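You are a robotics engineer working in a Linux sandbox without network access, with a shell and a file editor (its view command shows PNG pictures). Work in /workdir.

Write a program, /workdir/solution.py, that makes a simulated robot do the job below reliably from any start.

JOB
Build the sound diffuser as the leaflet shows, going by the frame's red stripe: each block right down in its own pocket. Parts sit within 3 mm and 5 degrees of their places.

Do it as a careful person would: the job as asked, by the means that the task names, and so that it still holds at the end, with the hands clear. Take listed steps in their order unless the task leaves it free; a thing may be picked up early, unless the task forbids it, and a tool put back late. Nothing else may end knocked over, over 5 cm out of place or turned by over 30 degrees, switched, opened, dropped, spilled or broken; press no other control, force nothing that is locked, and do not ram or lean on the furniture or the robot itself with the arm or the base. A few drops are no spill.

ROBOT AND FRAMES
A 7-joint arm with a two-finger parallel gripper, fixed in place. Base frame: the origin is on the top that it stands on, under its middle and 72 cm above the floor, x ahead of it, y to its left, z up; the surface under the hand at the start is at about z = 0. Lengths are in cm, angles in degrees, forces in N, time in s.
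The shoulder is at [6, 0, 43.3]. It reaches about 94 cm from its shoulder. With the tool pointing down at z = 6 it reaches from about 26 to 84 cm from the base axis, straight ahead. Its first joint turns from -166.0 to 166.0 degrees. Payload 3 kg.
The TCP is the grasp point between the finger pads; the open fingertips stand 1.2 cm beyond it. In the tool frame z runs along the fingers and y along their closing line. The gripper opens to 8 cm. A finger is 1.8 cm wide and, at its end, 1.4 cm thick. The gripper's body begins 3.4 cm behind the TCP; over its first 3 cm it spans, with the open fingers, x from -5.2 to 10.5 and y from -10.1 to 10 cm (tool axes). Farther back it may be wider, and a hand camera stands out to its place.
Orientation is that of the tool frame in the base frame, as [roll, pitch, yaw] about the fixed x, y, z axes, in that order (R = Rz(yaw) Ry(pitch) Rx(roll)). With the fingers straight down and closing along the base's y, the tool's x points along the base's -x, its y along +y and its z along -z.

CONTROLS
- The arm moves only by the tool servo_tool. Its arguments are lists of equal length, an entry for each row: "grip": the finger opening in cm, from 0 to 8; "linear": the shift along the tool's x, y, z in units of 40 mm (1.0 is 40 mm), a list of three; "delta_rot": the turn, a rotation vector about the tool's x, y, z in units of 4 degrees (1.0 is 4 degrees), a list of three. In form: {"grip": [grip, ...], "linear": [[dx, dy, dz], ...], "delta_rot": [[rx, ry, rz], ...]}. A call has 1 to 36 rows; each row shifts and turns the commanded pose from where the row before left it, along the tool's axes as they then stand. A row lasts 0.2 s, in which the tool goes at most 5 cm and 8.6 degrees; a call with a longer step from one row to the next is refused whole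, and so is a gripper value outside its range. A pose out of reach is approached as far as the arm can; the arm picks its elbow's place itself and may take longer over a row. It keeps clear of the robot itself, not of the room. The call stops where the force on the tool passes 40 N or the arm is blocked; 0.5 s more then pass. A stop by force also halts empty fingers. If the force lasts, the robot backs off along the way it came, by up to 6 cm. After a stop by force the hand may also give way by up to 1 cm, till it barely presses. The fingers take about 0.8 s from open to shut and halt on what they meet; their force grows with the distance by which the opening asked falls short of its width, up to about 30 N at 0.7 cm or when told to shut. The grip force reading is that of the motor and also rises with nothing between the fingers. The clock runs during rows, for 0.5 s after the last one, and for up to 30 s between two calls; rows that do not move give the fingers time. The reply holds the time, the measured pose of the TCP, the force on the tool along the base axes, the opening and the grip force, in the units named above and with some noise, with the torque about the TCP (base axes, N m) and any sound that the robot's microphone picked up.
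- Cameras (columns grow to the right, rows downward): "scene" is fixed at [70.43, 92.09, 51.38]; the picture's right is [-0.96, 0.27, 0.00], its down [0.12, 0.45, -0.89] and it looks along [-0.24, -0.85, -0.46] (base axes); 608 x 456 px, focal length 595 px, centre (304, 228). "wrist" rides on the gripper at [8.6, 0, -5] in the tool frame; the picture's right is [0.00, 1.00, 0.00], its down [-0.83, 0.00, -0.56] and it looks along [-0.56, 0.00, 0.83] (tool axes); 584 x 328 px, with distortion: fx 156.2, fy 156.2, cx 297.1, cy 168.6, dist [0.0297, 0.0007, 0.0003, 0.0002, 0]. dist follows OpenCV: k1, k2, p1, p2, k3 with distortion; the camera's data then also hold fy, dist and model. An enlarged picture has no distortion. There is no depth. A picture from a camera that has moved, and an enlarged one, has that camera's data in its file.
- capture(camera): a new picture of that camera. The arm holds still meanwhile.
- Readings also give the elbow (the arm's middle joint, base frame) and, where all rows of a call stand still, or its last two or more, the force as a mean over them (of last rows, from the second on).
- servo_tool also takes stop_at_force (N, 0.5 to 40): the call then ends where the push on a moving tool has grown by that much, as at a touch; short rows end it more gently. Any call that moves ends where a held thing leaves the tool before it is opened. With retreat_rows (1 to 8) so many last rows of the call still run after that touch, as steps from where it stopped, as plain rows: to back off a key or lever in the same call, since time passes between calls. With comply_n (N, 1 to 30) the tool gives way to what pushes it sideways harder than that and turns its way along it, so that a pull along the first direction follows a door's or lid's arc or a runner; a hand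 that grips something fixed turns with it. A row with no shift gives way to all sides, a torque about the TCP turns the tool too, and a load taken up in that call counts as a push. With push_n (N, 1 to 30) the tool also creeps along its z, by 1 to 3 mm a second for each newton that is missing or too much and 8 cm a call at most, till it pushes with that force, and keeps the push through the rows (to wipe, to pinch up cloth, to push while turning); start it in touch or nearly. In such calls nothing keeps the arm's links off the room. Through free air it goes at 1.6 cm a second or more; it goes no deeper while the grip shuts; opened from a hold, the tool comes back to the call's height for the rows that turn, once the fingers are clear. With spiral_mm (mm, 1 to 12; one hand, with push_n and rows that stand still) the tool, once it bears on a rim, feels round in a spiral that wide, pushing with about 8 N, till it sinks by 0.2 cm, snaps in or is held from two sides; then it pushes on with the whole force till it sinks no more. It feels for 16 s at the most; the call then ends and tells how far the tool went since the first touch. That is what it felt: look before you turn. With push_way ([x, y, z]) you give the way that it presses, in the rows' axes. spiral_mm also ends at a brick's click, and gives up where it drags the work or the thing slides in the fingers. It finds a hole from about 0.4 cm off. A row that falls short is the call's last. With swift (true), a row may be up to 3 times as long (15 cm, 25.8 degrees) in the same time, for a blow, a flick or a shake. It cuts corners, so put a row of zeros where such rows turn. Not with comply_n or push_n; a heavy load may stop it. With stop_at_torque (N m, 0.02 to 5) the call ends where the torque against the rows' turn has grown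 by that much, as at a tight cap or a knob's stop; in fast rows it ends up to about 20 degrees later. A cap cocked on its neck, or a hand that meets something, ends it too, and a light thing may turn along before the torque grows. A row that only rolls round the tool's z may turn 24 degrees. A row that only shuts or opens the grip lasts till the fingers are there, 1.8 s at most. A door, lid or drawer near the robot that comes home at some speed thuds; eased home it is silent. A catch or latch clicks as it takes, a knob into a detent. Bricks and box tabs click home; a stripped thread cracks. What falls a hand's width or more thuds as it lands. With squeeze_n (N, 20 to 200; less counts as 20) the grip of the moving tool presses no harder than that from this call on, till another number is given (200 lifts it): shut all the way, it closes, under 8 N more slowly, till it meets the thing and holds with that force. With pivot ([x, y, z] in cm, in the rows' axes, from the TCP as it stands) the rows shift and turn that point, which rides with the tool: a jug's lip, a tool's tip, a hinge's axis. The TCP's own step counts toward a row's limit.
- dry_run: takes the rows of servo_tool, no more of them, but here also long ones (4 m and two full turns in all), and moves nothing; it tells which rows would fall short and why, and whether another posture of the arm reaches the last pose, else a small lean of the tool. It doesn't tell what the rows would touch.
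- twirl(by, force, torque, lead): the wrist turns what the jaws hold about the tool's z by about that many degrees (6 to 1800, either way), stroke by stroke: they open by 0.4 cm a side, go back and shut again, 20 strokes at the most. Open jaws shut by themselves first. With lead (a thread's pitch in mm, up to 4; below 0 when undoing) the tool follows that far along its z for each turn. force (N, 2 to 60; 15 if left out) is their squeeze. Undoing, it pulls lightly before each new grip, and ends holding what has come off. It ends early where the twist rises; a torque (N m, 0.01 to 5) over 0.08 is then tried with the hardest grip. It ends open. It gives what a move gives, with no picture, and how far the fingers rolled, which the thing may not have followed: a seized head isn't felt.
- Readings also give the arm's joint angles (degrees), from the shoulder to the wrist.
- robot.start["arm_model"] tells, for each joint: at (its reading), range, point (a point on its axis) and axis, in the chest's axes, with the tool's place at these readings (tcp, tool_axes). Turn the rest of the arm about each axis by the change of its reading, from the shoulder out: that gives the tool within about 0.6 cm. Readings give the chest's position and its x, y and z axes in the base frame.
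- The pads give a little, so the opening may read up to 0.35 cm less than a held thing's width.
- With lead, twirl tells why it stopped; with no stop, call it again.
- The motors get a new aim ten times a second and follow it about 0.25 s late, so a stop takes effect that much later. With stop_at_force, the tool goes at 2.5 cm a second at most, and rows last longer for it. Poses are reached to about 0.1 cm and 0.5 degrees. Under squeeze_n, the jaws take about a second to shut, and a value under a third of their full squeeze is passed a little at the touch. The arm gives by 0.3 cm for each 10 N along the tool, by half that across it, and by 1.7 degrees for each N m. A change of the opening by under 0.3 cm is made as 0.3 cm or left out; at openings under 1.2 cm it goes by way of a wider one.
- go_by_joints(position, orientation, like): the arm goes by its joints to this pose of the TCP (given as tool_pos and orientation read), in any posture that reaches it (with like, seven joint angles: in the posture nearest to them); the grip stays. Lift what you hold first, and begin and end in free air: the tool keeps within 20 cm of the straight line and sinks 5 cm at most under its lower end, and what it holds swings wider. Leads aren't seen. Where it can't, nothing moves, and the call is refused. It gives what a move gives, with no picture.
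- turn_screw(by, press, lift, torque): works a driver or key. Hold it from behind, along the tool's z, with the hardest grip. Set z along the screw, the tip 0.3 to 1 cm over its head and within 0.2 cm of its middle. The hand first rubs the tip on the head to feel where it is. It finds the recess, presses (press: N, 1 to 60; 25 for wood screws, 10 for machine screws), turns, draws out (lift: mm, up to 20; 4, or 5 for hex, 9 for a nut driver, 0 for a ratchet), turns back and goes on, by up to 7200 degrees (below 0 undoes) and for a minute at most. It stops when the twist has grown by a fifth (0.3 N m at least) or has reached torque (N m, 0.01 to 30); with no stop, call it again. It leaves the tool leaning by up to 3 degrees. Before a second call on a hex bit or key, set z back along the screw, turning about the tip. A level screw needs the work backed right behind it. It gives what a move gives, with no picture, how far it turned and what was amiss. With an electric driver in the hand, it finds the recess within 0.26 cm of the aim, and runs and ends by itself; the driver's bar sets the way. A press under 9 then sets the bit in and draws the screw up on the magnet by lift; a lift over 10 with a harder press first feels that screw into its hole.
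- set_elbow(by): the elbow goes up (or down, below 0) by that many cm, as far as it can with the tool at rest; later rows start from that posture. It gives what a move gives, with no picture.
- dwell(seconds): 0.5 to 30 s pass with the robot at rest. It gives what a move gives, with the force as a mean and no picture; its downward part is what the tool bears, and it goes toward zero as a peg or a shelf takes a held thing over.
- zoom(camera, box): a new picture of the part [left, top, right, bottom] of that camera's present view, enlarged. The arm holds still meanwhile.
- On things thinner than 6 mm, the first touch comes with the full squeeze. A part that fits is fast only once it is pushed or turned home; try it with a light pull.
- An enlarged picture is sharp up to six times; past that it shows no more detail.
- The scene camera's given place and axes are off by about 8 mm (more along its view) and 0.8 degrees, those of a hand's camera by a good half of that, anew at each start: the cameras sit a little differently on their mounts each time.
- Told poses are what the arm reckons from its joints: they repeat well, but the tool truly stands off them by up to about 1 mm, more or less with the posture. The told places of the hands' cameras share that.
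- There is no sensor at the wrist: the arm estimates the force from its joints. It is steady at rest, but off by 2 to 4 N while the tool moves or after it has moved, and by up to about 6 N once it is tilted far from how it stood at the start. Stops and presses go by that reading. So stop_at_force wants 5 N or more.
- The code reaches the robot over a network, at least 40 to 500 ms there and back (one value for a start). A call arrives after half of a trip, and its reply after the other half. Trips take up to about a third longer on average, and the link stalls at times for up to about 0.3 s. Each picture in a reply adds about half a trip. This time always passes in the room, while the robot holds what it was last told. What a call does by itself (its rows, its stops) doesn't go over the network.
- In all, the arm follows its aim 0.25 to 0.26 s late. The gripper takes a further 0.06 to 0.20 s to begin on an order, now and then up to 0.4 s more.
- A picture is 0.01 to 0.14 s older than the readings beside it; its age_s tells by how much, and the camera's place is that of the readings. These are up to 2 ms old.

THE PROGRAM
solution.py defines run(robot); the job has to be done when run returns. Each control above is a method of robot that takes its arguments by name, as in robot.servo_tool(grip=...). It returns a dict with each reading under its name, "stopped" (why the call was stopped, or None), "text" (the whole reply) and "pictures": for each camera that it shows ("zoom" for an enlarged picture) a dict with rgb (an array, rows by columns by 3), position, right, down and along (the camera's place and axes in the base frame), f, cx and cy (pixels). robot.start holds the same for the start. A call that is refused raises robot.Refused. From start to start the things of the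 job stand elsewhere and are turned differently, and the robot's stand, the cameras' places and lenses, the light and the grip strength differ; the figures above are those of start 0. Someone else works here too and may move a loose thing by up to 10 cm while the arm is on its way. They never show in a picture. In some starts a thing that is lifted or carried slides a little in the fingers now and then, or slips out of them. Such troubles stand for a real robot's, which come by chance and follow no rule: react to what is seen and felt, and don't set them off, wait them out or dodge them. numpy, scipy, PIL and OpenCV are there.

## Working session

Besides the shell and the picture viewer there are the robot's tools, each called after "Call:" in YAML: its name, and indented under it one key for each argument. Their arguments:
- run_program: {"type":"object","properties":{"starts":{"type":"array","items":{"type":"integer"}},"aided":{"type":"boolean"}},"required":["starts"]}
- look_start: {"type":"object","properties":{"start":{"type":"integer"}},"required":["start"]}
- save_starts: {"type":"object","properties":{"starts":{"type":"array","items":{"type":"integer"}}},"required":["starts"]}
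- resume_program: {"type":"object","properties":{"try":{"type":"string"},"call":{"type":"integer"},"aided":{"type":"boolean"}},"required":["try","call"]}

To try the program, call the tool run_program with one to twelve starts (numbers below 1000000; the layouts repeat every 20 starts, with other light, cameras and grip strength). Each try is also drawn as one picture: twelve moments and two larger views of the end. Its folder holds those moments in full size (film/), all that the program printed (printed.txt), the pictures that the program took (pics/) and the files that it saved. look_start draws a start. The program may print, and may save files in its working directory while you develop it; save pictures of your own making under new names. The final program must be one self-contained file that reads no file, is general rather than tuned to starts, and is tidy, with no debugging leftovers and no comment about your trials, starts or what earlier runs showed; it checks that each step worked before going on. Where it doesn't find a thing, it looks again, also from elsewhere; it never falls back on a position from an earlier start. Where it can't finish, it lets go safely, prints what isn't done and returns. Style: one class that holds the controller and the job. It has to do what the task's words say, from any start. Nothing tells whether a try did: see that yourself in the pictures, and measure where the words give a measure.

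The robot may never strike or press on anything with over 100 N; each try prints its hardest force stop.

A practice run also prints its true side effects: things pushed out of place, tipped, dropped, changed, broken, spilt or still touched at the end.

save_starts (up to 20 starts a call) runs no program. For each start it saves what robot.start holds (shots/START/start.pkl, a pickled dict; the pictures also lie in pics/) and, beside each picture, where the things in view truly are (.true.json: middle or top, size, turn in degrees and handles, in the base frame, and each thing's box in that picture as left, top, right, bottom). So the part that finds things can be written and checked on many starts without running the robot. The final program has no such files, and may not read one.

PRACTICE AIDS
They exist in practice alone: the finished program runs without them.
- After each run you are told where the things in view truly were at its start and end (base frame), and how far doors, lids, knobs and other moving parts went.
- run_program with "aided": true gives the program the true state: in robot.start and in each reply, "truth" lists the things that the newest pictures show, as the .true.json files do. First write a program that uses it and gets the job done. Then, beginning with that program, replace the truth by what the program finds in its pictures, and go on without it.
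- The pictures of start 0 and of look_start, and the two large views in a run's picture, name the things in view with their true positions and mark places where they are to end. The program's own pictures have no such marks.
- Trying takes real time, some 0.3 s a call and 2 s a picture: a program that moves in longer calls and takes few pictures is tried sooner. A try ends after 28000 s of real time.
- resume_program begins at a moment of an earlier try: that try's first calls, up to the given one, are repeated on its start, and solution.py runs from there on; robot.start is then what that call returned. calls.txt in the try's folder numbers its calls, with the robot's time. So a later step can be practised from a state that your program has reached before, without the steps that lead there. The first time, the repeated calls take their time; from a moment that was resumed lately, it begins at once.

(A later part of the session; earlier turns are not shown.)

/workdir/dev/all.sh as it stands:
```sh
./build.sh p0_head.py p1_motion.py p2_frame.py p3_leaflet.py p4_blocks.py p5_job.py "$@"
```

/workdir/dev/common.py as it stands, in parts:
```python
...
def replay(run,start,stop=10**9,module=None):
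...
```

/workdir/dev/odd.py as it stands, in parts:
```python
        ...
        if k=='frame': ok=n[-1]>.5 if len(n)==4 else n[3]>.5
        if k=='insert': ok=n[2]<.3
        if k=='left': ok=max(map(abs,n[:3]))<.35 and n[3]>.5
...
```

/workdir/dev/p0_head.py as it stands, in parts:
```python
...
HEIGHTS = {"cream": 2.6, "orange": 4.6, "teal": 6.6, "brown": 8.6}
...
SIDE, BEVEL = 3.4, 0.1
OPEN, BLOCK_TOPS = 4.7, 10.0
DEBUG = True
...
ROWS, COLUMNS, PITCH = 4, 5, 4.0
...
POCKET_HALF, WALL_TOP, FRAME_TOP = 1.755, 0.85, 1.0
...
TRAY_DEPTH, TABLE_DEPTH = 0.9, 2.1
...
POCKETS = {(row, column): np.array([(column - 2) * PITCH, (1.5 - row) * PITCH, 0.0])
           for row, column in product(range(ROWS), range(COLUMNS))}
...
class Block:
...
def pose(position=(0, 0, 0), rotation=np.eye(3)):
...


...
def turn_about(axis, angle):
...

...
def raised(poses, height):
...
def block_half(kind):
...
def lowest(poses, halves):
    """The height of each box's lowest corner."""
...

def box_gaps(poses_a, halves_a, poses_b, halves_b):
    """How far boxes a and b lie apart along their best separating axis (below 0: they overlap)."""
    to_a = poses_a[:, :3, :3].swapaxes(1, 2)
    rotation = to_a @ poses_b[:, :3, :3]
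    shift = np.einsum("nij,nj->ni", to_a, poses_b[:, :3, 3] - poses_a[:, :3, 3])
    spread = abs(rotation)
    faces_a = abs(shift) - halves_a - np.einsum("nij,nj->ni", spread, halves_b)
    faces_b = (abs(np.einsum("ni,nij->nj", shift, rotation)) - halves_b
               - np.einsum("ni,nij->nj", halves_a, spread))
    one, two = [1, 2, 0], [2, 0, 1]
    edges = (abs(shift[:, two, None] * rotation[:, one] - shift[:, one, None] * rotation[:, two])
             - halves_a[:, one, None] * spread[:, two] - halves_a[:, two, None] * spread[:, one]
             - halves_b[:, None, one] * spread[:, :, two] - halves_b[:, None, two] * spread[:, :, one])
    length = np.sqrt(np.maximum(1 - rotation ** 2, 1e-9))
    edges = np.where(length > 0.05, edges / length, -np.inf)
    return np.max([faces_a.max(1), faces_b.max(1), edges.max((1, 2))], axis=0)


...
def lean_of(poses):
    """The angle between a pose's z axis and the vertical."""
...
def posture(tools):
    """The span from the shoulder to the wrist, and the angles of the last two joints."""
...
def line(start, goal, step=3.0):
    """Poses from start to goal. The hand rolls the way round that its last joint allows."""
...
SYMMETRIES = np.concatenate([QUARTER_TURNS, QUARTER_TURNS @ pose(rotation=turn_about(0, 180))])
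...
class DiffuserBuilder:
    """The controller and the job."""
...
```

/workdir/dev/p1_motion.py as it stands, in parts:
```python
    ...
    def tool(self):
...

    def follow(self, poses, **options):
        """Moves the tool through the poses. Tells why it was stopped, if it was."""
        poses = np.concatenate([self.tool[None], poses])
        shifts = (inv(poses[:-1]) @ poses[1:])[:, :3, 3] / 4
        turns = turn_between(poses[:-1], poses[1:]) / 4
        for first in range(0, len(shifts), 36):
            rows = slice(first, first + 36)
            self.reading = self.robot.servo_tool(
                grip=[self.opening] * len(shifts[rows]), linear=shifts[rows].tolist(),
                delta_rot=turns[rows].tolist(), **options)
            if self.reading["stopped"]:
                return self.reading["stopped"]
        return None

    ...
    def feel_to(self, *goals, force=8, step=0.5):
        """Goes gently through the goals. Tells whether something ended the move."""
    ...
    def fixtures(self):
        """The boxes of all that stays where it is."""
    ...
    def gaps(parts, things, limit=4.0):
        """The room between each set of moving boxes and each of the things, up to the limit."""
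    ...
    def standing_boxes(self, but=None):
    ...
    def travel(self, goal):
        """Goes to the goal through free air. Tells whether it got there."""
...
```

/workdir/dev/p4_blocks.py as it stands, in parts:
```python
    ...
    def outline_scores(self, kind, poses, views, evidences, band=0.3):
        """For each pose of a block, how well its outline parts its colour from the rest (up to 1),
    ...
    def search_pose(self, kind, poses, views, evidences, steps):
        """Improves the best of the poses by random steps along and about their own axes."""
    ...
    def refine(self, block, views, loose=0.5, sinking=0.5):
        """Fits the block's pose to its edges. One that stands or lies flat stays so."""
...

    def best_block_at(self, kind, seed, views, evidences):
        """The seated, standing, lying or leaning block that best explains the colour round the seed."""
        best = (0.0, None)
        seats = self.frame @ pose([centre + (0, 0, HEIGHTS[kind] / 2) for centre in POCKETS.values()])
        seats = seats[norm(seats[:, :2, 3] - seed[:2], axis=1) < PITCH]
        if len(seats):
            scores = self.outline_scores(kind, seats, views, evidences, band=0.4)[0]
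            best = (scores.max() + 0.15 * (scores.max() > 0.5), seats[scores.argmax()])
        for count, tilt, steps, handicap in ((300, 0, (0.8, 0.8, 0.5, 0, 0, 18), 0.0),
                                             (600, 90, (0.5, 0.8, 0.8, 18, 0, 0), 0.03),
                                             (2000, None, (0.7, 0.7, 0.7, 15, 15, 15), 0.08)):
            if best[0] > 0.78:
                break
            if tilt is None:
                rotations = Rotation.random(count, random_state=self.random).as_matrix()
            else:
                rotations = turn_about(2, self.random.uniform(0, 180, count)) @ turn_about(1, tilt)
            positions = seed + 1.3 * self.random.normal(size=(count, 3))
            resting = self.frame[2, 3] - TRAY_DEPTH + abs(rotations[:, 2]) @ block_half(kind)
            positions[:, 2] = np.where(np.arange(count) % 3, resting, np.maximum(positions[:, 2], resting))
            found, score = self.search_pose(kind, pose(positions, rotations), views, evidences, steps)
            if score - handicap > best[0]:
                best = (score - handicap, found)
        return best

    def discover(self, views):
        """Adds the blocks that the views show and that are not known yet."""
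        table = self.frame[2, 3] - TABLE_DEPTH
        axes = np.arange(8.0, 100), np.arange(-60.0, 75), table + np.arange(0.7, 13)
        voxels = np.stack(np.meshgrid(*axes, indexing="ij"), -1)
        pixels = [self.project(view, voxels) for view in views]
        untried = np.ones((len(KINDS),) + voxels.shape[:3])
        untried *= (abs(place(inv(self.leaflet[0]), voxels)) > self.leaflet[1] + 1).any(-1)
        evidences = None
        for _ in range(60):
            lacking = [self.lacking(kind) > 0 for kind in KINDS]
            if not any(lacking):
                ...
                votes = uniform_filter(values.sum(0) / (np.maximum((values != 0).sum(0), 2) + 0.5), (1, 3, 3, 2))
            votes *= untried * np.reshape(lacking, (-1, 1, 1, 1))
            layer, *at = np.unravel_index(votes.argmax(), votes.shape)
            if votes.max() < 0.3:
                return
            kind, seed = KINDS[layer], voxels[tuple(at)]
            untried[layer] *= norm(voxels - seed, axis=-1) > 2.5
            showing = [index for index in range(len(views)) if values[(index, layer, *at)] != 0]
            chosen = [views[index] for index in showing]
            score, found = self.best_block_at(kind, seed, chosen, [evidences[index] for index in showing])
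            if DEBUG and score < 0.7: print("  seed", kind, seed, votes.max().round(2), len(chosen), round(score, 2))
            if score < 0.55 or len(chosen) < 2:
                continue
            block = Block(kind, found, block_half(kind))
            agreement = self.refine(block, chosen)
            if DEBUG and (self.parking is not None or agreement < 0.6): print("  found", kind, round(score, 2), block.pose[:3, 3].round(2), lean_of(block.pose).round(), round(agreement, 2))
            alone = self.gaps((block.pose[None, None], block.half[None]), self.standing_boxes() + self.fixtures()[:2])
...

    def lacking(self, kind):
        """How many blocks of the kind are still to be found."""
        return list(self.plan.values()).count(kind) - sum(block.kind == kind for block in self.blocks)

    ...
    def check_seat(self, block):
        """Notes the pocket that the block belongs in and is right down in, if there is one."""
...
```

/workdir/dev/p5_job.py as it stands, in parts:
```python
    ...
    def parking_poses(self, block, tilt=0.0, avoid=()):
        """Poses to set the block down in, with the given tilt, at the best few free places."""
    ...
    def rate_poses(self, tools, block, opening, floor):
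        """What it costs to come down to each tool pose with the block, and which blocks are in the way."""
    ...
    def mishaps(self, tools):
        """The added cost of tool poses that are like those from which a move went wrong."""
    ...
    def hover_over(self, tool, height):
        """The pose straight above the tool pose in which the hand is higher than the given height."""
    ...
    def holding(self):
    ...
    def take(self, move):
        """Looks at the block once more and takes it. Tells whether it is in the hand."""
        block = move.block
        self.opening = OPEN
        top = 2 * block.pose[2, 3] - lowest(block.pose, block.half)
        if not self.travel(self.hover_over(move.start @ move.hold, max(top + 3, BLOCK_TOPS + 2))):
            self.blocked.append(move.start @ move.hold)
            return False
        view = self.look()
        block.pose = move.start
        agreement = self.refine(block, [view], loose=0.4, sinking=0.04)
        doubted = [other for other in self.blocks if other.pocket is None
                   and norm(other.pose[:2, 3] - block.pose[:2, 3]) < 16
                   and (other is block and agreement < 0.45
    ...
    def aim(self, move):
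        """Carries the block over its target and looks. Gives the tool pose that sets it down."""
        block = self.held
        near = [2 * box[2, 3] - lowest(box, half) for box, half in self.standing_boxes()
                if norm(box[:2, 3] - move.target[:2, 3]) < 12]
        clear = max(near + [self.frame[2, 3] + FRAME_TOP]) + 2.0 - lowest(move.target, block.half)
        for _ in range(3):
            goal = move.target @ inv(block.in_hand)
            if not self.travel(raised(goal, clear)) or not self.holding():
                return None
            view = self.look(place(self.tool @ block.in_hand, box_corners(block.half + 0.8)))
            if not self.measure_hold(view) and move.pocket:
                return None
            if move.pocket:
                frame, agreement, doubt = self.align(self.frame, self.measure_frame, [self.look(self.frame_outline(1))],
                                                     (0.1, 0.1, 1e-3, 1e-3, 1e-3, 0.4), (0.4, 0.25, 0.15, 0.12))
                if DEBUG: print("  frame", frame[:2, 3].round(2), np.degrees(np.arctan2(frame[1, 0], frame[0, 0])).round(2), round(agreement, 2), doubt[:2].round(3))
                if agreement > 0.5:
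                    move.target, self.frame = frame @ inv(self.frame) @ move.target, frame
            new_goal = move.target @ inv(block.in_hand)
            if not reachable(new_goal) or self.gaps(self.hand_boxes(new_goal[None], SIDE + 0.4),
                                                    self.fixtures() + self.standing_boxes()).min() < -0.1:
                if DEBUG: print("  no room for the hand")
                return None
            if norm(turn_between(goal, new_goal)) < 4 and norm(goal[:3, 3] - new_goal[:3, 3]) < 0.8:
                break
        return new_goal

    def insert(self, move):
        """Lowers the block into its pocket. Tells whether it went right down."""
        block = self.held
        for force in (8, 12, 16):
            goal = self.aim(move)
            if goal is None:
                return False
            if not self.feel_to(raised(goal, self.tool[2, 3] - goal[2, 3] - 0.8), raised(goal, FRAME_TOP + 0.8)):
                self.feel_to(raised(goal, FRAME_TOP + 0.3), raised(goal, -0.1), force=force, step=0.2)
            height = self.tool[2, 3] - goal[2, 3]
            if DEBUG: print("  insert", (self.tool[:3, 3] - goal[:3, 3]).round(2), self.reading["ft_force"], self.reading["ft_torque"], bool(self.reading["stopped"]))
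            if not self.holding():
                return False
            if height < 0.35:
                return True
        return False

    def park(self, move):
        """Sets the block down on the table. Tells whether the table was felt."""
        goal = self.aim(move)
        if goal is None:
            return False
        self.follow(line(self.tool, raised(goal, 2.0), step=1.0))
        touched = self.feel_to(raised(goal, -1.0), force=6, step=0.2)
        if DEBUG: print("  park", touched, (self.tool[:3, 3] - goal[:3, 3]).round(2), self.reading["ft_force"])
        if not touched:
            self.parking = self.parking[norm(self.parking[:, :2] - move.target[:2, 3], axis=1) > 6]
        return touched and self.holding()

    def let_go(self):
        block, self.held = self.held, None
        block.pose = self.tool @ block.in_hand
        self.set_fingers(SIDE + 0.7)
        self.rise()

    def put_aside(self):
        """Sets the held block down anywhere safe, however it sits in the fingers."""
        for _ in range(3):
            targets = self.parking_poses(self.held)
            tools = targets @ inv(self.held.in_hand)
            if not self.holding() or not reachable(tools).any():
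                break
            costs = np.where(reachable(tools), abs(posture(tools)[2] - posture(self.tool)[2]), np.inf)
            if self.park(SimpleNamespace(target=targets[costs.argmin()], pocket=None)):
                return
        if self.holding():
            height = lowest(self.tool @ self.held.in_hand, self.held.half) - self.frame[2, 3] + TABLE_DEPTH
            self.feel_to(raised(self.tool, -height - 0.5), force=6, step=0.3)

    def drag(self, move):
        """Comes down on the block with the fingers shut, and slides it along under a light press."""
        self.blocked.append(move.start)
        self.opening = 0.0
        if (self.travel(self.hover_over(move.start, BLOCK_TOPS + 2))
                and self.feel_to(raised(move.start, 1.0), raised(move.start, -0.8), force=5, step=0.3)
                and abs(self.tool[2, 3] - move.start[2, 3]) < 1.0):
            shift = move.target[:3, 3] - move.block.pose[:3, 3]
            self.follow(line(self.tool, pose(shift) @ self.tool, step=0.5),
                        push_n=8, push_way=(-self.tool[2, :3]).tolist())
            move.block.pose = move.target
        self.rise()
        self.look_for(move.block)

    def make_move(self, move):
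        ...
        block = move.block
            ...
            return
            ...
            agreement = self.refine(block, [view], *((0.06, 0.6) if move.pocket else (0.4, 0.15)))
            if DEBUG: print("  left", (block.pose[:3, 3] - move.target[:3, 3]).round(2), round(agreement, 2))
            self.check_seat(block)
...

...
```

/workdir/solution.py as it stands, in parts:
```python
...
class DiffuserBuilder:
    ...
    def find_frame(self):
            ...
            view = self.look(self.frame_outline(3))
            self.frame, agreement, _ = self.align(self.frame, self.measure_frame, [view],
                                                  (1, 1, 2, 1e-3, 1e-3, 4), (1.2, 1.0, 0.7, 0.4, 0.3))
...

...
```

View /workdir/dev/z.png

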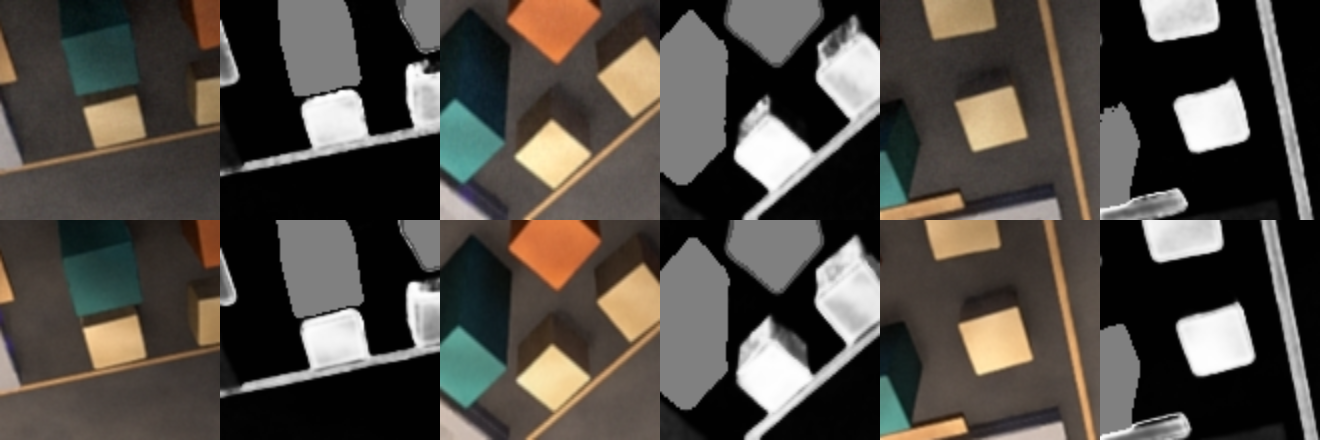

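```bash
cd /workdir/dev; python - <<'E'
s=open('p4_blocks.py').read()
a=s.index("    def best_block_at("); b=s.index("    def discover(")
s=s[:a]+'''    def guess_poses(self, kind, seed, views, evidences):
        """Seated, standing, lying and leaning poses that explain the colour round the seed, with their scores."""
        guesses = []
        seats = self.frame @ pose([centre + (0, 0, HEIGHTS[kind] / 2) for centre in POCKETS.values()])
        seats = seats[norm(seats[:, :2, 3] - seed[:2], axis=1) < PITCH]
        if len(seats):
            scores = self.outline_scores(kind, seats, views, evidences, band=0.4)[0]
            guesses.append((seats[scores.argmax()], scores.max() + 0.15 * (scores.max() > 0.5)))
        for count, tilt, steps, handicap in ((300, 0, (0.8, 0.8, 0.5, 0, 0, 18), 0.0),
                                             (600, 90, (0.5, 0.8, 0.8, 18, 0, 0), 0.03),
                                             (2000, None, (0.7, 0.7, 0.7, 15, 15, 15), 0.08)):
            if any(score > 0.78 for _, score in guesses):
                break
            if tilt is None:
                rotations = Rotation.random(count, random_state=self.random).as_matrix()
            else:
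                rotations = turn_about(2, self.random.uniform(0, 180, count)) @ turn_about(1, tilt)
            positions = seed + 1.3 * self.random.normal(size=(count, 3))
            resting = self.frame[2, 3] - TRAY_DEPTH + abs(rotations[:, 2]) @ block_half(kind)
            positions[:, 2] = np.where(np.arange(count) % 3, resting, np.maximum(positions[:, 2], resting))
            found, score = self.search_pose(kind, pose(positions, rotations), views, evidences, steps)
            guesses.append((found, score - handicap))
        return guesses

    def oddness(self, block):
        """How unlikely the block's pose is: inside something, afloat, or tilted with nothing to lean on."""
        foot = lowest(block.pose, block.half)
        things = self.standing_boxes() + self.fixtures()
        room = self.gaps((block.pose[None, None], block.half[None]), things)[0]
        propped = any(gap < 0.6 and highest(*thing) > foot + 0.4 for gap, thing in zip(room, things))
        height = foot - self.frame[2, 3] + TABLE_DEPTH
        if room[:len(self.blocks) + 2].min() < -1.2 or height < -0.6:
            return np.inf
        return 0.2 * (not propped and abs(block.pose[2, :3]).max() < 0.99) + 0.2 * (min(room.min(), height) > 0.5)

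    def block_at(self, kind, seed, views, evidences):
        """The block that best fits both the colour and the edges round the seed, if there is one."""
        best, best_merit = None, 0.7
        for guess, score in self.guess_poses(kind, seed, views, evidences):
            if score > 0.45:
                block = Block(kind, guess, block_half(kind))
                agreement = self.refine(block, views)
                merit = score + 0.4 * agreement - self.oddness(block)
                if DEBUG and (self.parking is not None or merit < 1): print("  guess", kind, round(score, 2), block.pose[:3, 3].round(2), lean_of(block.pose).round(), round(agreement, 2), round(merit, 2))
                if agreement > 0.4 and merit > best_merit:
                    best, best_merit = block, merit
        return best

'''+s[b:]
a=s.index("            chosen = [views[index] for index in showing]"); b=s.index("    def lacking(")
s=s[:a]+'''            if len(showing) < 2:
                continue
            block = self.block_at(kind, seed, [views[i] for i in showing], [evidences[i] for i in showing])
            if block:
                if DEBUG and self.parking is not None: print("  found", kind, block.pose[:3, 3].round(2), lean_of(block.pose).round())
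                self.check_seat(block)
                self.blocks.append(block)
                evidences = None

'''+s[b:]
s=s.replace('''        table = self.frame[2, 3] - TABLE_DEPTH
        axes = np.arange(8.0, 100), np.arange(-60.0, 75), table + np.arange(0.7, 13)''','''        axes = np.arange(8.0, 100), np.arange(-60.0, 75), self.frame[2, 3] - TABLE_DEPTH + np.arange(0.7, 13)''')
open('p4_blocks.py','w').write(s)

s=open('p0_head.py').read()
s=s.replace('''def box_gaps(''','''def highest(poses, halves):
    return 2 * poses[..., 2, 3] - lowest(poses, halves)


def box_gaps(''',1)
open('p0_head.py','w').write(s)

s=open('p5_job.py').read()
s=s.replace('''        top = 2 * block.pose[2, 3] - lowest(block.pose, block.half)
        if not self.travel(self.hover_over(move.start @ move.hold, max(top + 3, BLOCK_TOPS + 2))):''','''        height = max(highest(block.pose, block.half) + 3, BLOCK_TOPS + 2)
        if not self.travel(self.hover_over(move.start @ move.hold, height)):''')
s=s.replace('''        near = [2 * box[2, 3] - lowest(box, half) for box, half in self.standing_boxes()
                if norm(box[:2, 3] - move.target[:2, 3]) < 12]''','''        near = [highest(box, half) for box, half in self.standing_boxes() if norm(box[:2, 3] - move.target[:2, 3]) < 12]''')
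s=s.replace("frame, agreement, doubt = self.align","frame, agreement, _ = self.align").replace(", round(agreement, 2), doubt[:2].round(3))",", round(agreement, 2))")
a=s.index("    def insert("); b=s.index("    def let_go(")
s=s[:a]+'''    def insert(self, move):
        """Lowers the block into its pocket, feeling round if it meets the rim. Tells whether it went right down."""
        for _ in range(2):
            goal = self.aim(move)
            if goal is None:
                return False
            if not self.feel_to(raised(goal, self.tool[2, 3] - goal[2, 3] - 0.8), raised(goal, FRAME_TOP + 0.8)):
                self.feel_to(raised(goal, FRAME_TOP + 0.3), raised(goal, -0.1), step=0.2)
            if DEBUG: print("  insert", (self.tool[:3, 3] - goal[:3, 3]).round(2), self.reading["ft_force"], self.reading["ft_torque"], bool(self.reading["stopped"]))
            if self.holding() and 0.25 < self.tool[2, 3] - goal[2, 3] < FRAME_TOP + 0.4:
                self.follow([self.tool] * 10, push_n=10, push_way=self.downward(), spiral_mm=3)
                if DEBUG: print("  spiral", (self.tool[:3, 3] - goal[:3, 3]).round(2), (inv(goal) @ self.tool)[:3, 3].round(2), self.reading["stopped"])
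            if not self.holding():
                return False
            if self.tool[2, 3] - goal[2, 3] < 0.3:
                return True
        return False

    def park(self, move):
        """Sets the block down on the table. Tells whether the table was felt."""
        goal = self.aim(move)
        if goal is None or self.follow(line(self.tool, raised(goal, 2.0), step=1.0)):
            return False
        touched = self.feel_to(raised(goal, -1.0), force=6, step=0.2)
        if DEBUG: print("  park", touched, (self.tool[:3, 3] - goal[:3, 3]).round(2), self.reading["ft_force"])
        if not touched:
            self.parking = self.parking[norm(self.parking[:, :2] - move.target[:2, 3], axis=1) > 6]
        return touched and self.holding()

'''+s[b:]
a=s.index("    def put_aside("); b=s.index("    def drag(")
s=s[:a]+'''    def put_aside(self):
        """Sets the held block down anywhere safe, however it sits in the fingers."""
        block = self.held
        for _ in range(3):
            if not self.holding():
                return
            targets = np.concatenate([self.parking_poses(block, tilt) for tilt in (0.0, 90.0)])
            targets = (targets[:, None] @ SYMMETRIES).reshape(-1, 4, 4)
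            tools = targets @ inv(block.in_hand)
            costs, in_way = self.rate_poses(tools, block, SIDE + 0.6, lowest(targets, block.half))
            costs += np.where(in_way.any(1), np.inf, lean_of(targets) / 30 + self.mishaps(tools))
            costs += abs(posture(tools)[2] - posture(self.tool)[2]) / 300
            if not np.isfinite(costs).any():
                break
            self.blocked.append(tools[costs.argmin()])
            if self.park(SimpleNamespace(target=targets[costs.argmin()], pocket=None)):
                return
        if self.holding():
            height = lowest(self.tool @ block.in_hand, block.half) - self.frame[2, 3] + TABLE_DEPTH
            self.feel_to(raised(self.tool, -height - 0.5), force=6, step=0.3)

'''+s[b:]
s=s.replace('''            self.follow(line(self.tool, pose(shift) @ self.tool, step=0.5),
                        push_n=8, push_way=(-self.tool[2, :3]).tolist())''','''            self.follow(line(self.tool, pose(shift) @ self.tool, step=0.5), push_n=8, push_way=self.downward())''')
open('p5_job.py','w').write(s)
s=open('p1_motion.py').read()
s=s.replace('''    def follow(self''','''    def downward(self):
        """Straight down, in the tool's axes."""
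        return (-self.tool[2, :3]).tolist()

    def follow(self''',1)
open('p1_motion.py','w').write(s)
E
./all.sh rec.py
cat > t12.py <<'E'
from common import *
import solution, importlib.util, io, contextlib, copy
def old(run,s):
    sp=importlib.util.spec_from_file_location(f'old{run}_{s}',f'/workdir/runs/{run:03d}_start{s}/solution.py'); m=importlib.util.module_from_spec(sp); sys.modules[sp.name]=m; sp.loader.exec_module(m); return m
real=sys.stdout
for s in map(int,sys.argv[2:]):
    run=int(sys.argv[1]); m=old(run,s); orig=m.DiffuserBuilder.best_block_at; n=[0,0]
    def spy(self,kind,seed,views,ev):
        r=orig(self,kind,seed,views,ev)
        if len(views)>1:
            j=DiffuserBuilder(self.robot); j.__dict__.update(self.__dict__); j.random=np.random.default_rng(1)
            buf=io.StringIO()
            with contextlib.redirect_stdout(buf): b=j.block_at(kind,seed,views,ev)
            n[0]+=1
            if (b is None)!=(r[0]<.55) or b and (norm(b.pose[:3,3]-r[1][:3,3])>.6 or abs(lean_of(b.pose)-lean_of(r[1]))>12):
                print(s,self.reading['time_s'],kind,'old',round(r[0],2),r[1] is not None and (r[1][:3,3].round(1),lean_of(r[1]).round()),'new',b and (b.pose[:3,3].round(1),lean_of(b.pose).round()),'\n'+buf.getvalue(),file=real)
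        return r
    m.DiffuserBuilder.best_block_at=spy
    with contextlib.redirect_stdout(io.StringIO()): j,r=replay(run,s,module=m)
    print(s,n,r.i,len(r.log),flush=True)
E
(python t12.py 12 10 5 > /tmp/a.txt 2>&1 & python t12.py 12 6 11 > /tmp/b.txt 2>&1; wait); cat /tmp/a.txt /tmp/b.txt
```

```text
10 60.8 cream old 0.65 (array([39.3, 11.5,  3.7]), np.float64(46.0)) new (array([39.5, 11.5,  3. ]), np.float64(69.0)) 
  guess cream 0.59 [39.4  11.47  2.51] 0.0 0.57 0.82
  guess cream 0.6 [39.55 11.8   2.7 ] 90.0 0.33 0.73
  guess cream 0.65 [39.49 11.51  2.95] 69.0 0.49 0.85

10 60.8 cream old 0.71 (array([34.6,  6.8,  3.3]), np.float64(0.0)) new (array([34.6,  6.7,  2.5]), np.float64(0.0)) 
  guess cream 0.71 [34.58  6.66  2.51] 0.0 0.64 0.96
  guess cream 0.63 [34.69  6.68  2.96] 90.0 0.37 0.77
  guess cream 0.66 [34.58  7.    2.98] 19.0 0.43 0.64

10 [29, 0] 584 584
5 [29, 0] 598 598
6 [28, 0] 611 611
11 [33, 0] 652 652
```

```bash
cd /workdir/dev; sed -i 's/highest(\*thing) > foot + 0.4/highest(*thing) > foot + 0.65/' p4_blocks.py; ./all.sh rec.py; python t12.py 12 10 | head -8; sed -i "s/        if k=='insert'/        if k=='guess': ok=True\n        if k=='insert'/" odd.py; ./all.sh t_drops.py rec.py
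```

```text
10 60.8 cream old 0.65 (array([39.3, 11.5,  3.7]), np.float64(46.0)) new (array([39.4, 11.5,  2.5]), np.float64(0.0)) 
  guess cream 0.59 [39.4  11.47  2.51] 0.0 0.57 0.82
  guess cream 0.6 [39.55 11.8   2.7 ] 90.0 0.33 0.73
  guess cream 0.65 [39.49 11.51  2.95] 69.0 0.49 0.65

10 60.8 cream old 0.71 (array([34.6,  6.8,  3.3]), np.float64(0.0)) new (array([34.6,  6.7,  2.5]), np.float64(0.0)) 
  guess cream 0.71 [34.58  6.66  2.51] 0.0 0.64 0.96
  guess cream 0.63 [34.69  6.68  2.96] 90.0 0.37 0.77
```

Call:
run_program:
  starts: [12,13,14,16,17,19]

```text
start 12: the program ran to its end; ended at 1093 s after 484 calls; force stops 0; side effects: none; picture: runs/014_start12/film.png
truly, at the start (base frame, cm): teal diffuser block middle [79.3, 22.5, 4.5], turned -140.0 degrees; cream diffuser block middle [44.3, -3.0, 2.5], turned -133.0 degrees; brown diffuser block middle [69.7, 32.1, 5.5], turned -137.0 degrees; orange diffuser block middle [79.3, 32.1, 3.5], turned -130.0 degrees; teal diffuser block middle [69.7, 41.7, 4.5], turned -134.0 degrees; orange diffuser block middle [34.6, -3.0, 3.5], turned -138.0 degrees; brown diffuser block middle [37.1, -12.8, 5.5], turned -100.0 degrees; teal diffuser block middle [44.3, 6.6, 4.5], turned -135.0 degrees; cream diffuser block middle [34.6, 6.6, 2.5], turned -139.0 degrees; brown diffuser block middle [74.5, 46.5, 5.5], turned -132.0 degrees; cream diffuser block middle [74.5, 36.9, 2.5], turned -136.0 degrees; teal diffuser block middle [49.1, 1.8, 4.5], turned -140.0 degrees; cream diffuser block middle [39.5, 11.5, 2.5], turned -133.0 degrees; orange diffuser block middle [29.8, 1.8, 3.5], turned -137.0 degrees; cream diffuser block middle [74.5, 27.3, 2.5], turned -130.0 degrees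; orange diffuser block middle [64.9, 36.9, 3.5], turned -134.0 degrees
truly, at the end (base frame, cm): teal diffuser block middle [55.5, 20.8, 5.4], turned -135.0 degrees; cream diffuser block middle [64.0, 18.1, 3.4], turned -135.0 degrees; brown diffuser block middle [61.1, 15.2, 6.4], turned -45.0 degrees; orange diffuser block middle [55.5, 26.5, 4.4], turned -135.0 degrees; teal diffuser block middle [66.8, 20.9, 5.4], turned -45.0 degrees; orange diffuser block middle [63.9, 23.7, 4.4], turned -135.0 degrees; brown diffuser block middle [61.2, 26.5, 6.4], turned -45.0 degrees; teal diffuser block middle [55.5, 9.5, 5.4], turned -135.0 degrees; cream diffuser block middle [52.6, 18.0, 3.4], turned -135.0 degrees; brown diffuser block middle [61.1, 20.9, 6.4], turned -45.0 degrees; cream diffuser block middle [52.6, 12.3, 3.4], turned 135.0 degrees; teal diffuser block middle [55.5, 15.2, 5.4], turned -135.0 degrees; cream diffuser block middle [58.3, 23.6, 3.4], turned -135.0 degrees; orange diffuser block middle [49.8, 15.2, 4.4], turned -135.0 degrees; cream diffuser block middle [58.3, 29.4, 3.4], turned -45.0 degrees; orange diffuser block middle [49.8, 20.8, 4.4], turned -135.0 degrees
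31 moves, 0 slips, 19 inserts; The diffuser is built.

start 13: the program ran to its end; ended at 1255 s after 554 calls; force stops 0; side effects: none; picture: runs/014_start13/film.png
truly, at the start (base frame, cm): teal diffuser block middle [79.3, 22.5, 4.5], turned -140.0 degrees; cream diffuser block middle [44.3, -3.0, 2.5], turned -133.0 degrees; brown diffuser block middle [69.7, 32.1, 5.5], turned -137.0 degrees; orange diffuser block middle [79.3, 32.1, 3.5], turned -130.0 degrees; teal diffuser block middle [69.7, 41.7, 4.5], turned -134.0 degrees; orange diffuser block middle [34.6, -3.0, 3.5], turned -138.0 degrees; brown diffuser block middle [38.3, -12.4, 5.5], turned -143.0 degrees; teal diffuser block middle [44.3, 6.6, 4.5], turned -135.0 degrees; cream diffuser block middle [34.6, 6.6, 2.5], turned -139.0 degrees; brown diffuser block middle [74.5, 46.5, 5.5], turned -132.0 degrees; cream diffuser block middle [74.5, 36.9, 2.5], turned -136.0 degrees; teal diffuser block middle [49.1, 1.8, 4.5], turned -140.0 degrees; cream diffuser block middle [39.5, 11.5, 2.5], turned -133.0 degrees; orange diffuser block middle [29.8, 1.8, 3.5], turned -137.0 degrees; cream diffuser block middle [74.5, 27.3, 2.5], turned -130.0 degrees; orange diffuser block middle [64.9, 36.9, 3.5], turned -134.0 degrees
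truly, at the end (base frame, cm): teal diffuser block middle [55.5, 9.5, 5.4], turned -135.0 degrees; cream diffuser block middle [52.6, 12.3, 3.4], turned -135.0 degrees; brown diffuser block middle [61.1, 26.5, 6.4], turned -135.0 degrees; orange diffuser block middle [63.9, 23.6, 4.4], turned -45.0 degrees; teal diffuser block middle [55.4, 20.8, 5.4], turned -135.0 degrees; orange diffuser block middle [49.8, 15.1, 4.4], turned -135.0 degrees; brown diffuser block middle [61.1, 15.1, 6.4], turned -135.0 degrees; teal diffuser block middle [55.4, 15.2, 5.4], turned 45.0 degrees; cream diffuser block middle [63.9, 18.0, 3.4], turned -136.0 degrees; brown diffuser block middle [61.1, 20.8, 6.4], turned -135.0 degrees; cream diffuser block middle [58.2, 29.2, 3.4], turned -135.0 degrees; teal diffuser block middle [66.8, 20.8, 5.4], turned -45.0 degrees; cream diffuser block middle [58.2, 23.6, 3.4], turned -135.0 degrees; orange diffuser block middle [55.4, 26.5, 4.4], turned -135.0 degrees; cream diffuser block middle [52.6, 18.0, 3.4], turned -135.0 degrees; orange diffuser block middle [49.8, 20.8, 4.4], turned -135.0 degrees
36 moves, 1 slips, 18 inserts; The diffuser is built.

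start 14: the program ran to its end; ended at 1191 s after 580 calls; force stops 0; side effects: none; picture: runs/014_start14/film.png
truly, at the start (base frame, cm): teal diffuser block middle [79.3, 22.5, 4.5], turned -140.0 degrees; cream diffuser block middle [44.3, -3.0, 2.5], turned -133.0 degrees; brown diffuser block middle [69.7, 32.1, 5.5], turned -137.0 degrees; orange diffuser block middle [79.3, 32.1, 3.5], turned -130.0 degrees; teal diffuser block middle [69.7, 41.7, 4.5], turned -134.0 degrees; orange diffuser block middle [34.6, -3.0, 3.5], turned -138.0 degrees; brown diffuser block middle [38.6, -9.3, 5.5], turned 126.0 degrees; teal diffuser block middle [44.3, 6.6, 4.5], turned -135.0 degrees; cream diffuser block middle [34.6, 6.6, 2.5], turned -139.0 degrees; brown diffuser block middle [74.5, 46.5, 5.5], turned -132.0 degrees; cream diffuser block middle [74.5, 36.9, 2.5], turned -136.0 degrees; teal diffuser block middle [49.1, 1.8, 4.5], turned -140.0 degrees; cream diffuser block middle [39.5, 11.5, 2.5], turned -133.0 degrees; orange diffuser block middle [29.8, 1.8, 3.5], turned -137.0 degrees; cream diffuser block middle [74.5, 27.3, 2.5], turned -130.0 degrees; orange diffuser block middle [64.9, 36.9, 3.5], turned -134.0 degrees
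truly, at the end (base frame, cm): teal diffuser block middle [55.6, 9.5, 5.4], turned -135.0 degrees; cream diffuser block middle [52.8, 12.3, 3.4], turned -135.0 degrees; brown diffuser block middle [52.7, 23.6, 6.4], turned -135.0 degrees; orange diffuser block middle [64.1, 23.6, 4.4], turned -45.0 degrees; teal diffuser block middle [66.9, 20.8, 5.4], turned -135.0 degrees; orange diffuser block middle [55.6, 26.4, 4.4], turned -135.0 degrees; brown diffuser block middle [61.3, 20.7, 6.4], turned 135.0 degrees; teal diffuser block middle [55.6, 15.2, 5.4], turned -135.0 degrees; cream diffuser block middle [52.7, 17.9, 3.4], turned -135.0 degrees; brown diffuser block middle [61.2, 26.4, 6.4], turned -135.0 degrees; cream diffuser block middle [58.4, 23.6, 3.4], turned -135.0 degrees; teal diffuser block middle [55.6, 20.8, 5.4], turned -135.0 degrees; cream diffuser block middle [58.4, 29.2, 3.4], turned 135.0 degrees; orange diffuser block middle [49.9, 15.1, 4.4], turned -135.0 degrees; cream diffuser block middle [64.1, 17.9, 3.4], turned -135.0 degrees; orange diffuser block middle [50.0, 20.8, 4.4], turned -135.0 degrees
39 moves, 0 slips, 19 inserts; The diffuser is built.

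start 16: the program ran to its end; ended at 1048 s after 474 calls; force stops 0; side effects: none; picture: runs/014_start16/film.png
truly, at the start (base frame, cm): teal diffuser block middle [79.3, 22.5, 4.5], turned -140.0 degrees; cream diffuser block middle [44.3, -3.0, 2.5], turned -133.0 degrees; brown diffuser block middle [69.7, 32.1, 5.5], turned -137.0 degrees; orange diffuser block middle [79.3, 32.1, 3.5], turned -130.0 degrees; teal diffuser block middle [69.7, 41.7, 4.5], turned -134.0 degrees; orange diffuser block middle [34.6, -3.0, 3.5], turned -138.0 degrees; brown diffuser block middle [39.7, -14.7, 5.5], turned -126.0 degrees; teal diffuser block middle [44.3, 6.6, 4.5], turned -135.0 degrees; cream diffuser block middle [34.6, 6.6, 2.5], turned -139.0 degrees; brown diffuser block middle [74.5, 46.5, 5.5], turned -132.0 degrees; cream diffuser block middle [74.5, 36.9, 2.5], turned -136.0 degrees; teal diffuser block middle [49.1, 1.8, 4.5], turned -140.0 degrees; cream diffuser block middle [39.5, 11.5, 2.5], turned -133.0 degrees; orange diffuser block middle [29.8, 1.8, 3.5], turned -137.0 degrees; cream diffuser block middle [74.5, 27.3, 2.5], turned -130.0 degrees; orange diffuser block middle [64.9, 36.9, 3.5], turned -134.0 degrees
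truly, at the end (base frame, cm): teal diffuser block middle [47.1, 17.9, 5.4], turned 45.0 degrees; cream diffuser block middle [63.9, 17.9, 3.4], turned -135.0 degrees; brown diffuser block middle [61.1, 26.4, 6.4], turned -135.0 degrees; orange diffuser block middle [55.5, 26.3, 4.4], turned -135.0 degrees; teal diffuser block middle [55.5, 20.7, 5.4], turned -135.0 degrees; orange diffuser block middle [63.9, 23.6, 4.4], turned -135.0 degrees; brown diffuser block middle [61.1, 20.7, 6.4], turned -45.0 degrees; teal diffuser block middle [55.5, 9.4, 5.4], turned -135.0 degrees; cream diffuser block middle [52.7, 17.9, 3.4], turned -135.0 degrees; brown diffuser block middle [61.2, 15.1, 6.4], turned -134.0 degrees; cream diffuser block middle [52.7, 12.2, 3.4], turned 135.0 degrees; teal diffuser block middle [55.5, 15.1, 5.4], turned -135.0 degrees; cream diffuser block middle [58.4, 23.6, 3.4], turned -135.0 degrees; orange diffuser block middle [49.8, 15.1, 4.4], turned -135.0 degrees; cream diffuser block middle [58.3, 29.2, 3.4], turned -135.0 degrees; orange diffuser block middle [49.8, 20.7, 4.4], turned -135.0 degrees
30 moves, 0 slips, 18 inserts; The diffuser is built.

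start 17: the program ran to its end; ended at 1200 s after 554 calls; force stops 1, the hardest at 40 N; side effects: none; picture: runs/014_start17/film.png
truly, at the start (base frame, cm): teal diffuser block middle [79.3, 22.5, 4.5], turned -140.0 degrees; cream diffuser block middle [44.3, -3.0, 2.5], turned -133.0 degrees; brown diffuser block middle [69.7, 32.1, 5.5], turned -137.0 degrees; orange diffuser block middle [79.3, 32.1, 3.5], turned -130.0 degrees; teal diffuser block middle [70.5, 42.9, 4.5], turned -169.0 degrees; orange diffuser block middle [34.6, -3.0, 3.5], turned -138.0 degrees; brown diffuser block middle [39.5, -7.8, 5.5], turned -131.0 degrees; teal diffuser block middle [44.3, 6.6, 4.5], turned -135.0 degrees; cream diffuser block middle [34.6, 6.6, 2.5], turned -139.0 degrees; brown diffuser block middle [74.5, 46.5, 5.5], turned -132.0 degrees; cream diffuser block middle [74.5, 36.9, 2.5], turned -136.0 degrees; teal diffuser block middle [49.1, 1.8, 4.5], turned -140.0 degrees; cream diffuser block middle [39.5, 11.5, 2.5], turned -133.0 degrees; orange diffuser block middle [29.8, 1.8, 3.5], turned -137.0 degrees; cream diffuser block middle [76.2, 26.9, 2.5], turned -55.0 degrees; orange diffuser block middle [64.9, 36.9, 3.5], turned -134.0 degrees
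truly, at the end (base frame, cm): teal diffuser block middle [55.4, 20.8, 5.4], turned -134.0 degrees; cream diffuser block middle [52.7, 17.9, 3.4], turned -134.0 degrees; brown diffuser block middle [52.6, 23.5, 6.4], turned -134.0 degrees; orange diffuser block middle [55.3, 26.4, 4.4], turned -134.0 degrees; teal diffuser block middle [55.6, 15.2, 5.4], turned 136.0 degrees; orange diffuser block middle [63.8, 23.8, 4.4], turned -134.0 degrees; brown diffuser block middle [61.1, 21.0, 6.4], turned -134.0 degrees; teal diffuser block middle [55.6, 9.5, 5.4], turned -134.0 degrees; cream diffuser block middle [64.0, 18.1, 3.4], turned -134.0 degrees; brown diffuser block middle [61.2, 15.2, 6.4], turned -134.0 degrees; cream diffuser block middle [52.7, 12.3, 3.4], turned 136.0 degrees; teal diffuser block middle [66.7, 21.0, 5.4], turned -134.0 degrees; cream diffuser block middle [58.2, 23.7, 3.4], turned -134.0 degrees; orange diffuser block middle [49.9, 15.1, 4.4], turned -134.0 degrees; cream diffuser block middle [58.2, 29.3, 3.4], turned -44.0 degrees; orange diffuser block middle [49.8, 20.8, 4.4], turned -134.0 degrees
34 moves, 3 slips, 18 inserts; The diffuser is built.

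start 19: the program ran to its end; ended at 1082 s after 483 calls; force stops 0; side effects: none; picture: runs/014_start19/film.png
truly, at the start (base frame, cm): teal diffuser block middle [79.3, 22.5, 4.5], turned -140.0 degrees; cream diffuser block middle [44.3, -3.0, 2.5], turned -133.0 degrees; brown diffuser block middle [69.7, 32.1, 5.5], turned -137.0 degrees; orange diffuser block middle [79.3, 32.1, 3.5], turned -130.0 degrees; teal diffuser block middle [69.7, 41.7, 4.5], turned -134.0 degrees; orange diffuser block middle [34.6, -3.0, 3.5], turned -138.0 degrees; brown diffuser block middle [37.4, -11.0, 5.5], turned -82.0 degrees; teal diffuser block middle [44.3, 6.6, 4.5], turned -135.0 degrees; cream diffuser block middle [34.6, 6.6, 2.5], turned -139.0 degrees; brown diffuser block middle [74.5, 46.5, 5.5], turned -132.0 degrees; cream diffuser block middle [74.5, 36.9, 2.5], turned -136.0 degrees; teal diffuser block middle [49.1, 1.8, 4.5], turned -140.0 degrees; cream diffuser block middle [39.5, 11.5, 2.5], turned -133.0 degrees; orange diffuser block middle [29.8, 1.8, 3.5], turned -137.0 degrees; cream diffuser block middle [74.5, 27.3, 2.5], turned -130.0 degrees; orange diffuser block middle [64.9, 36.9, 3.5], turned -134.0 degrees
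truly, at the end (base frame, cm): teal diffuser block middle [55.5, 20.9, 5.4], turned -134.0 degrees; cream diffuser block middle [64.1, 18.2, 3.4], turned -134.0 degrees; brown diffuser block middle [52.6, 23.7, 6.4], turned -135.0 degrees; orange diffuser block middle [55.5, 26.5, 4.4], turned -135.0 degrees; teal diffuser block middle [66.9, 21.0, 5.4], turned -134.0 degrees; orange diffuser block middle [64.0, 23.8, 4.4], turned -134.0 degrees; brown diffuser block middle [61.1, 20.9, 6.4], turned -45.0 degrees; teal diffuser block middle [55.7, 9.6, 5.4], turned -134.0 degrees; cream diffuser block middle [52.8, 18.0, 3.4], turned -134.0 degrees; brown diffuser block middle [61.2, 15.3, 6.4], turned -134.0 degrees; cream diffuser block middle [52.8, 12.4, 3.4], turned 136.0 degrees; teal diffuser block middle [55.6, 15.2, 5.4], turned -135.0 degrees; cream diffuser block middle [58.3, 23.8, 3.4], turned -134.0 degrees; orange diffuser block middle [49.9, 15.1, 4.4], turned -135.0 degrees; cream diffuser block middle [58.3, 29.4, 3.4], turned -44.0 degrees; orange diffuser block middle [49.9, 20.8, 4.4], turned -134.0 degrees
32 moves, 1 slips, 20 inserts; The diffuser is built.
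```

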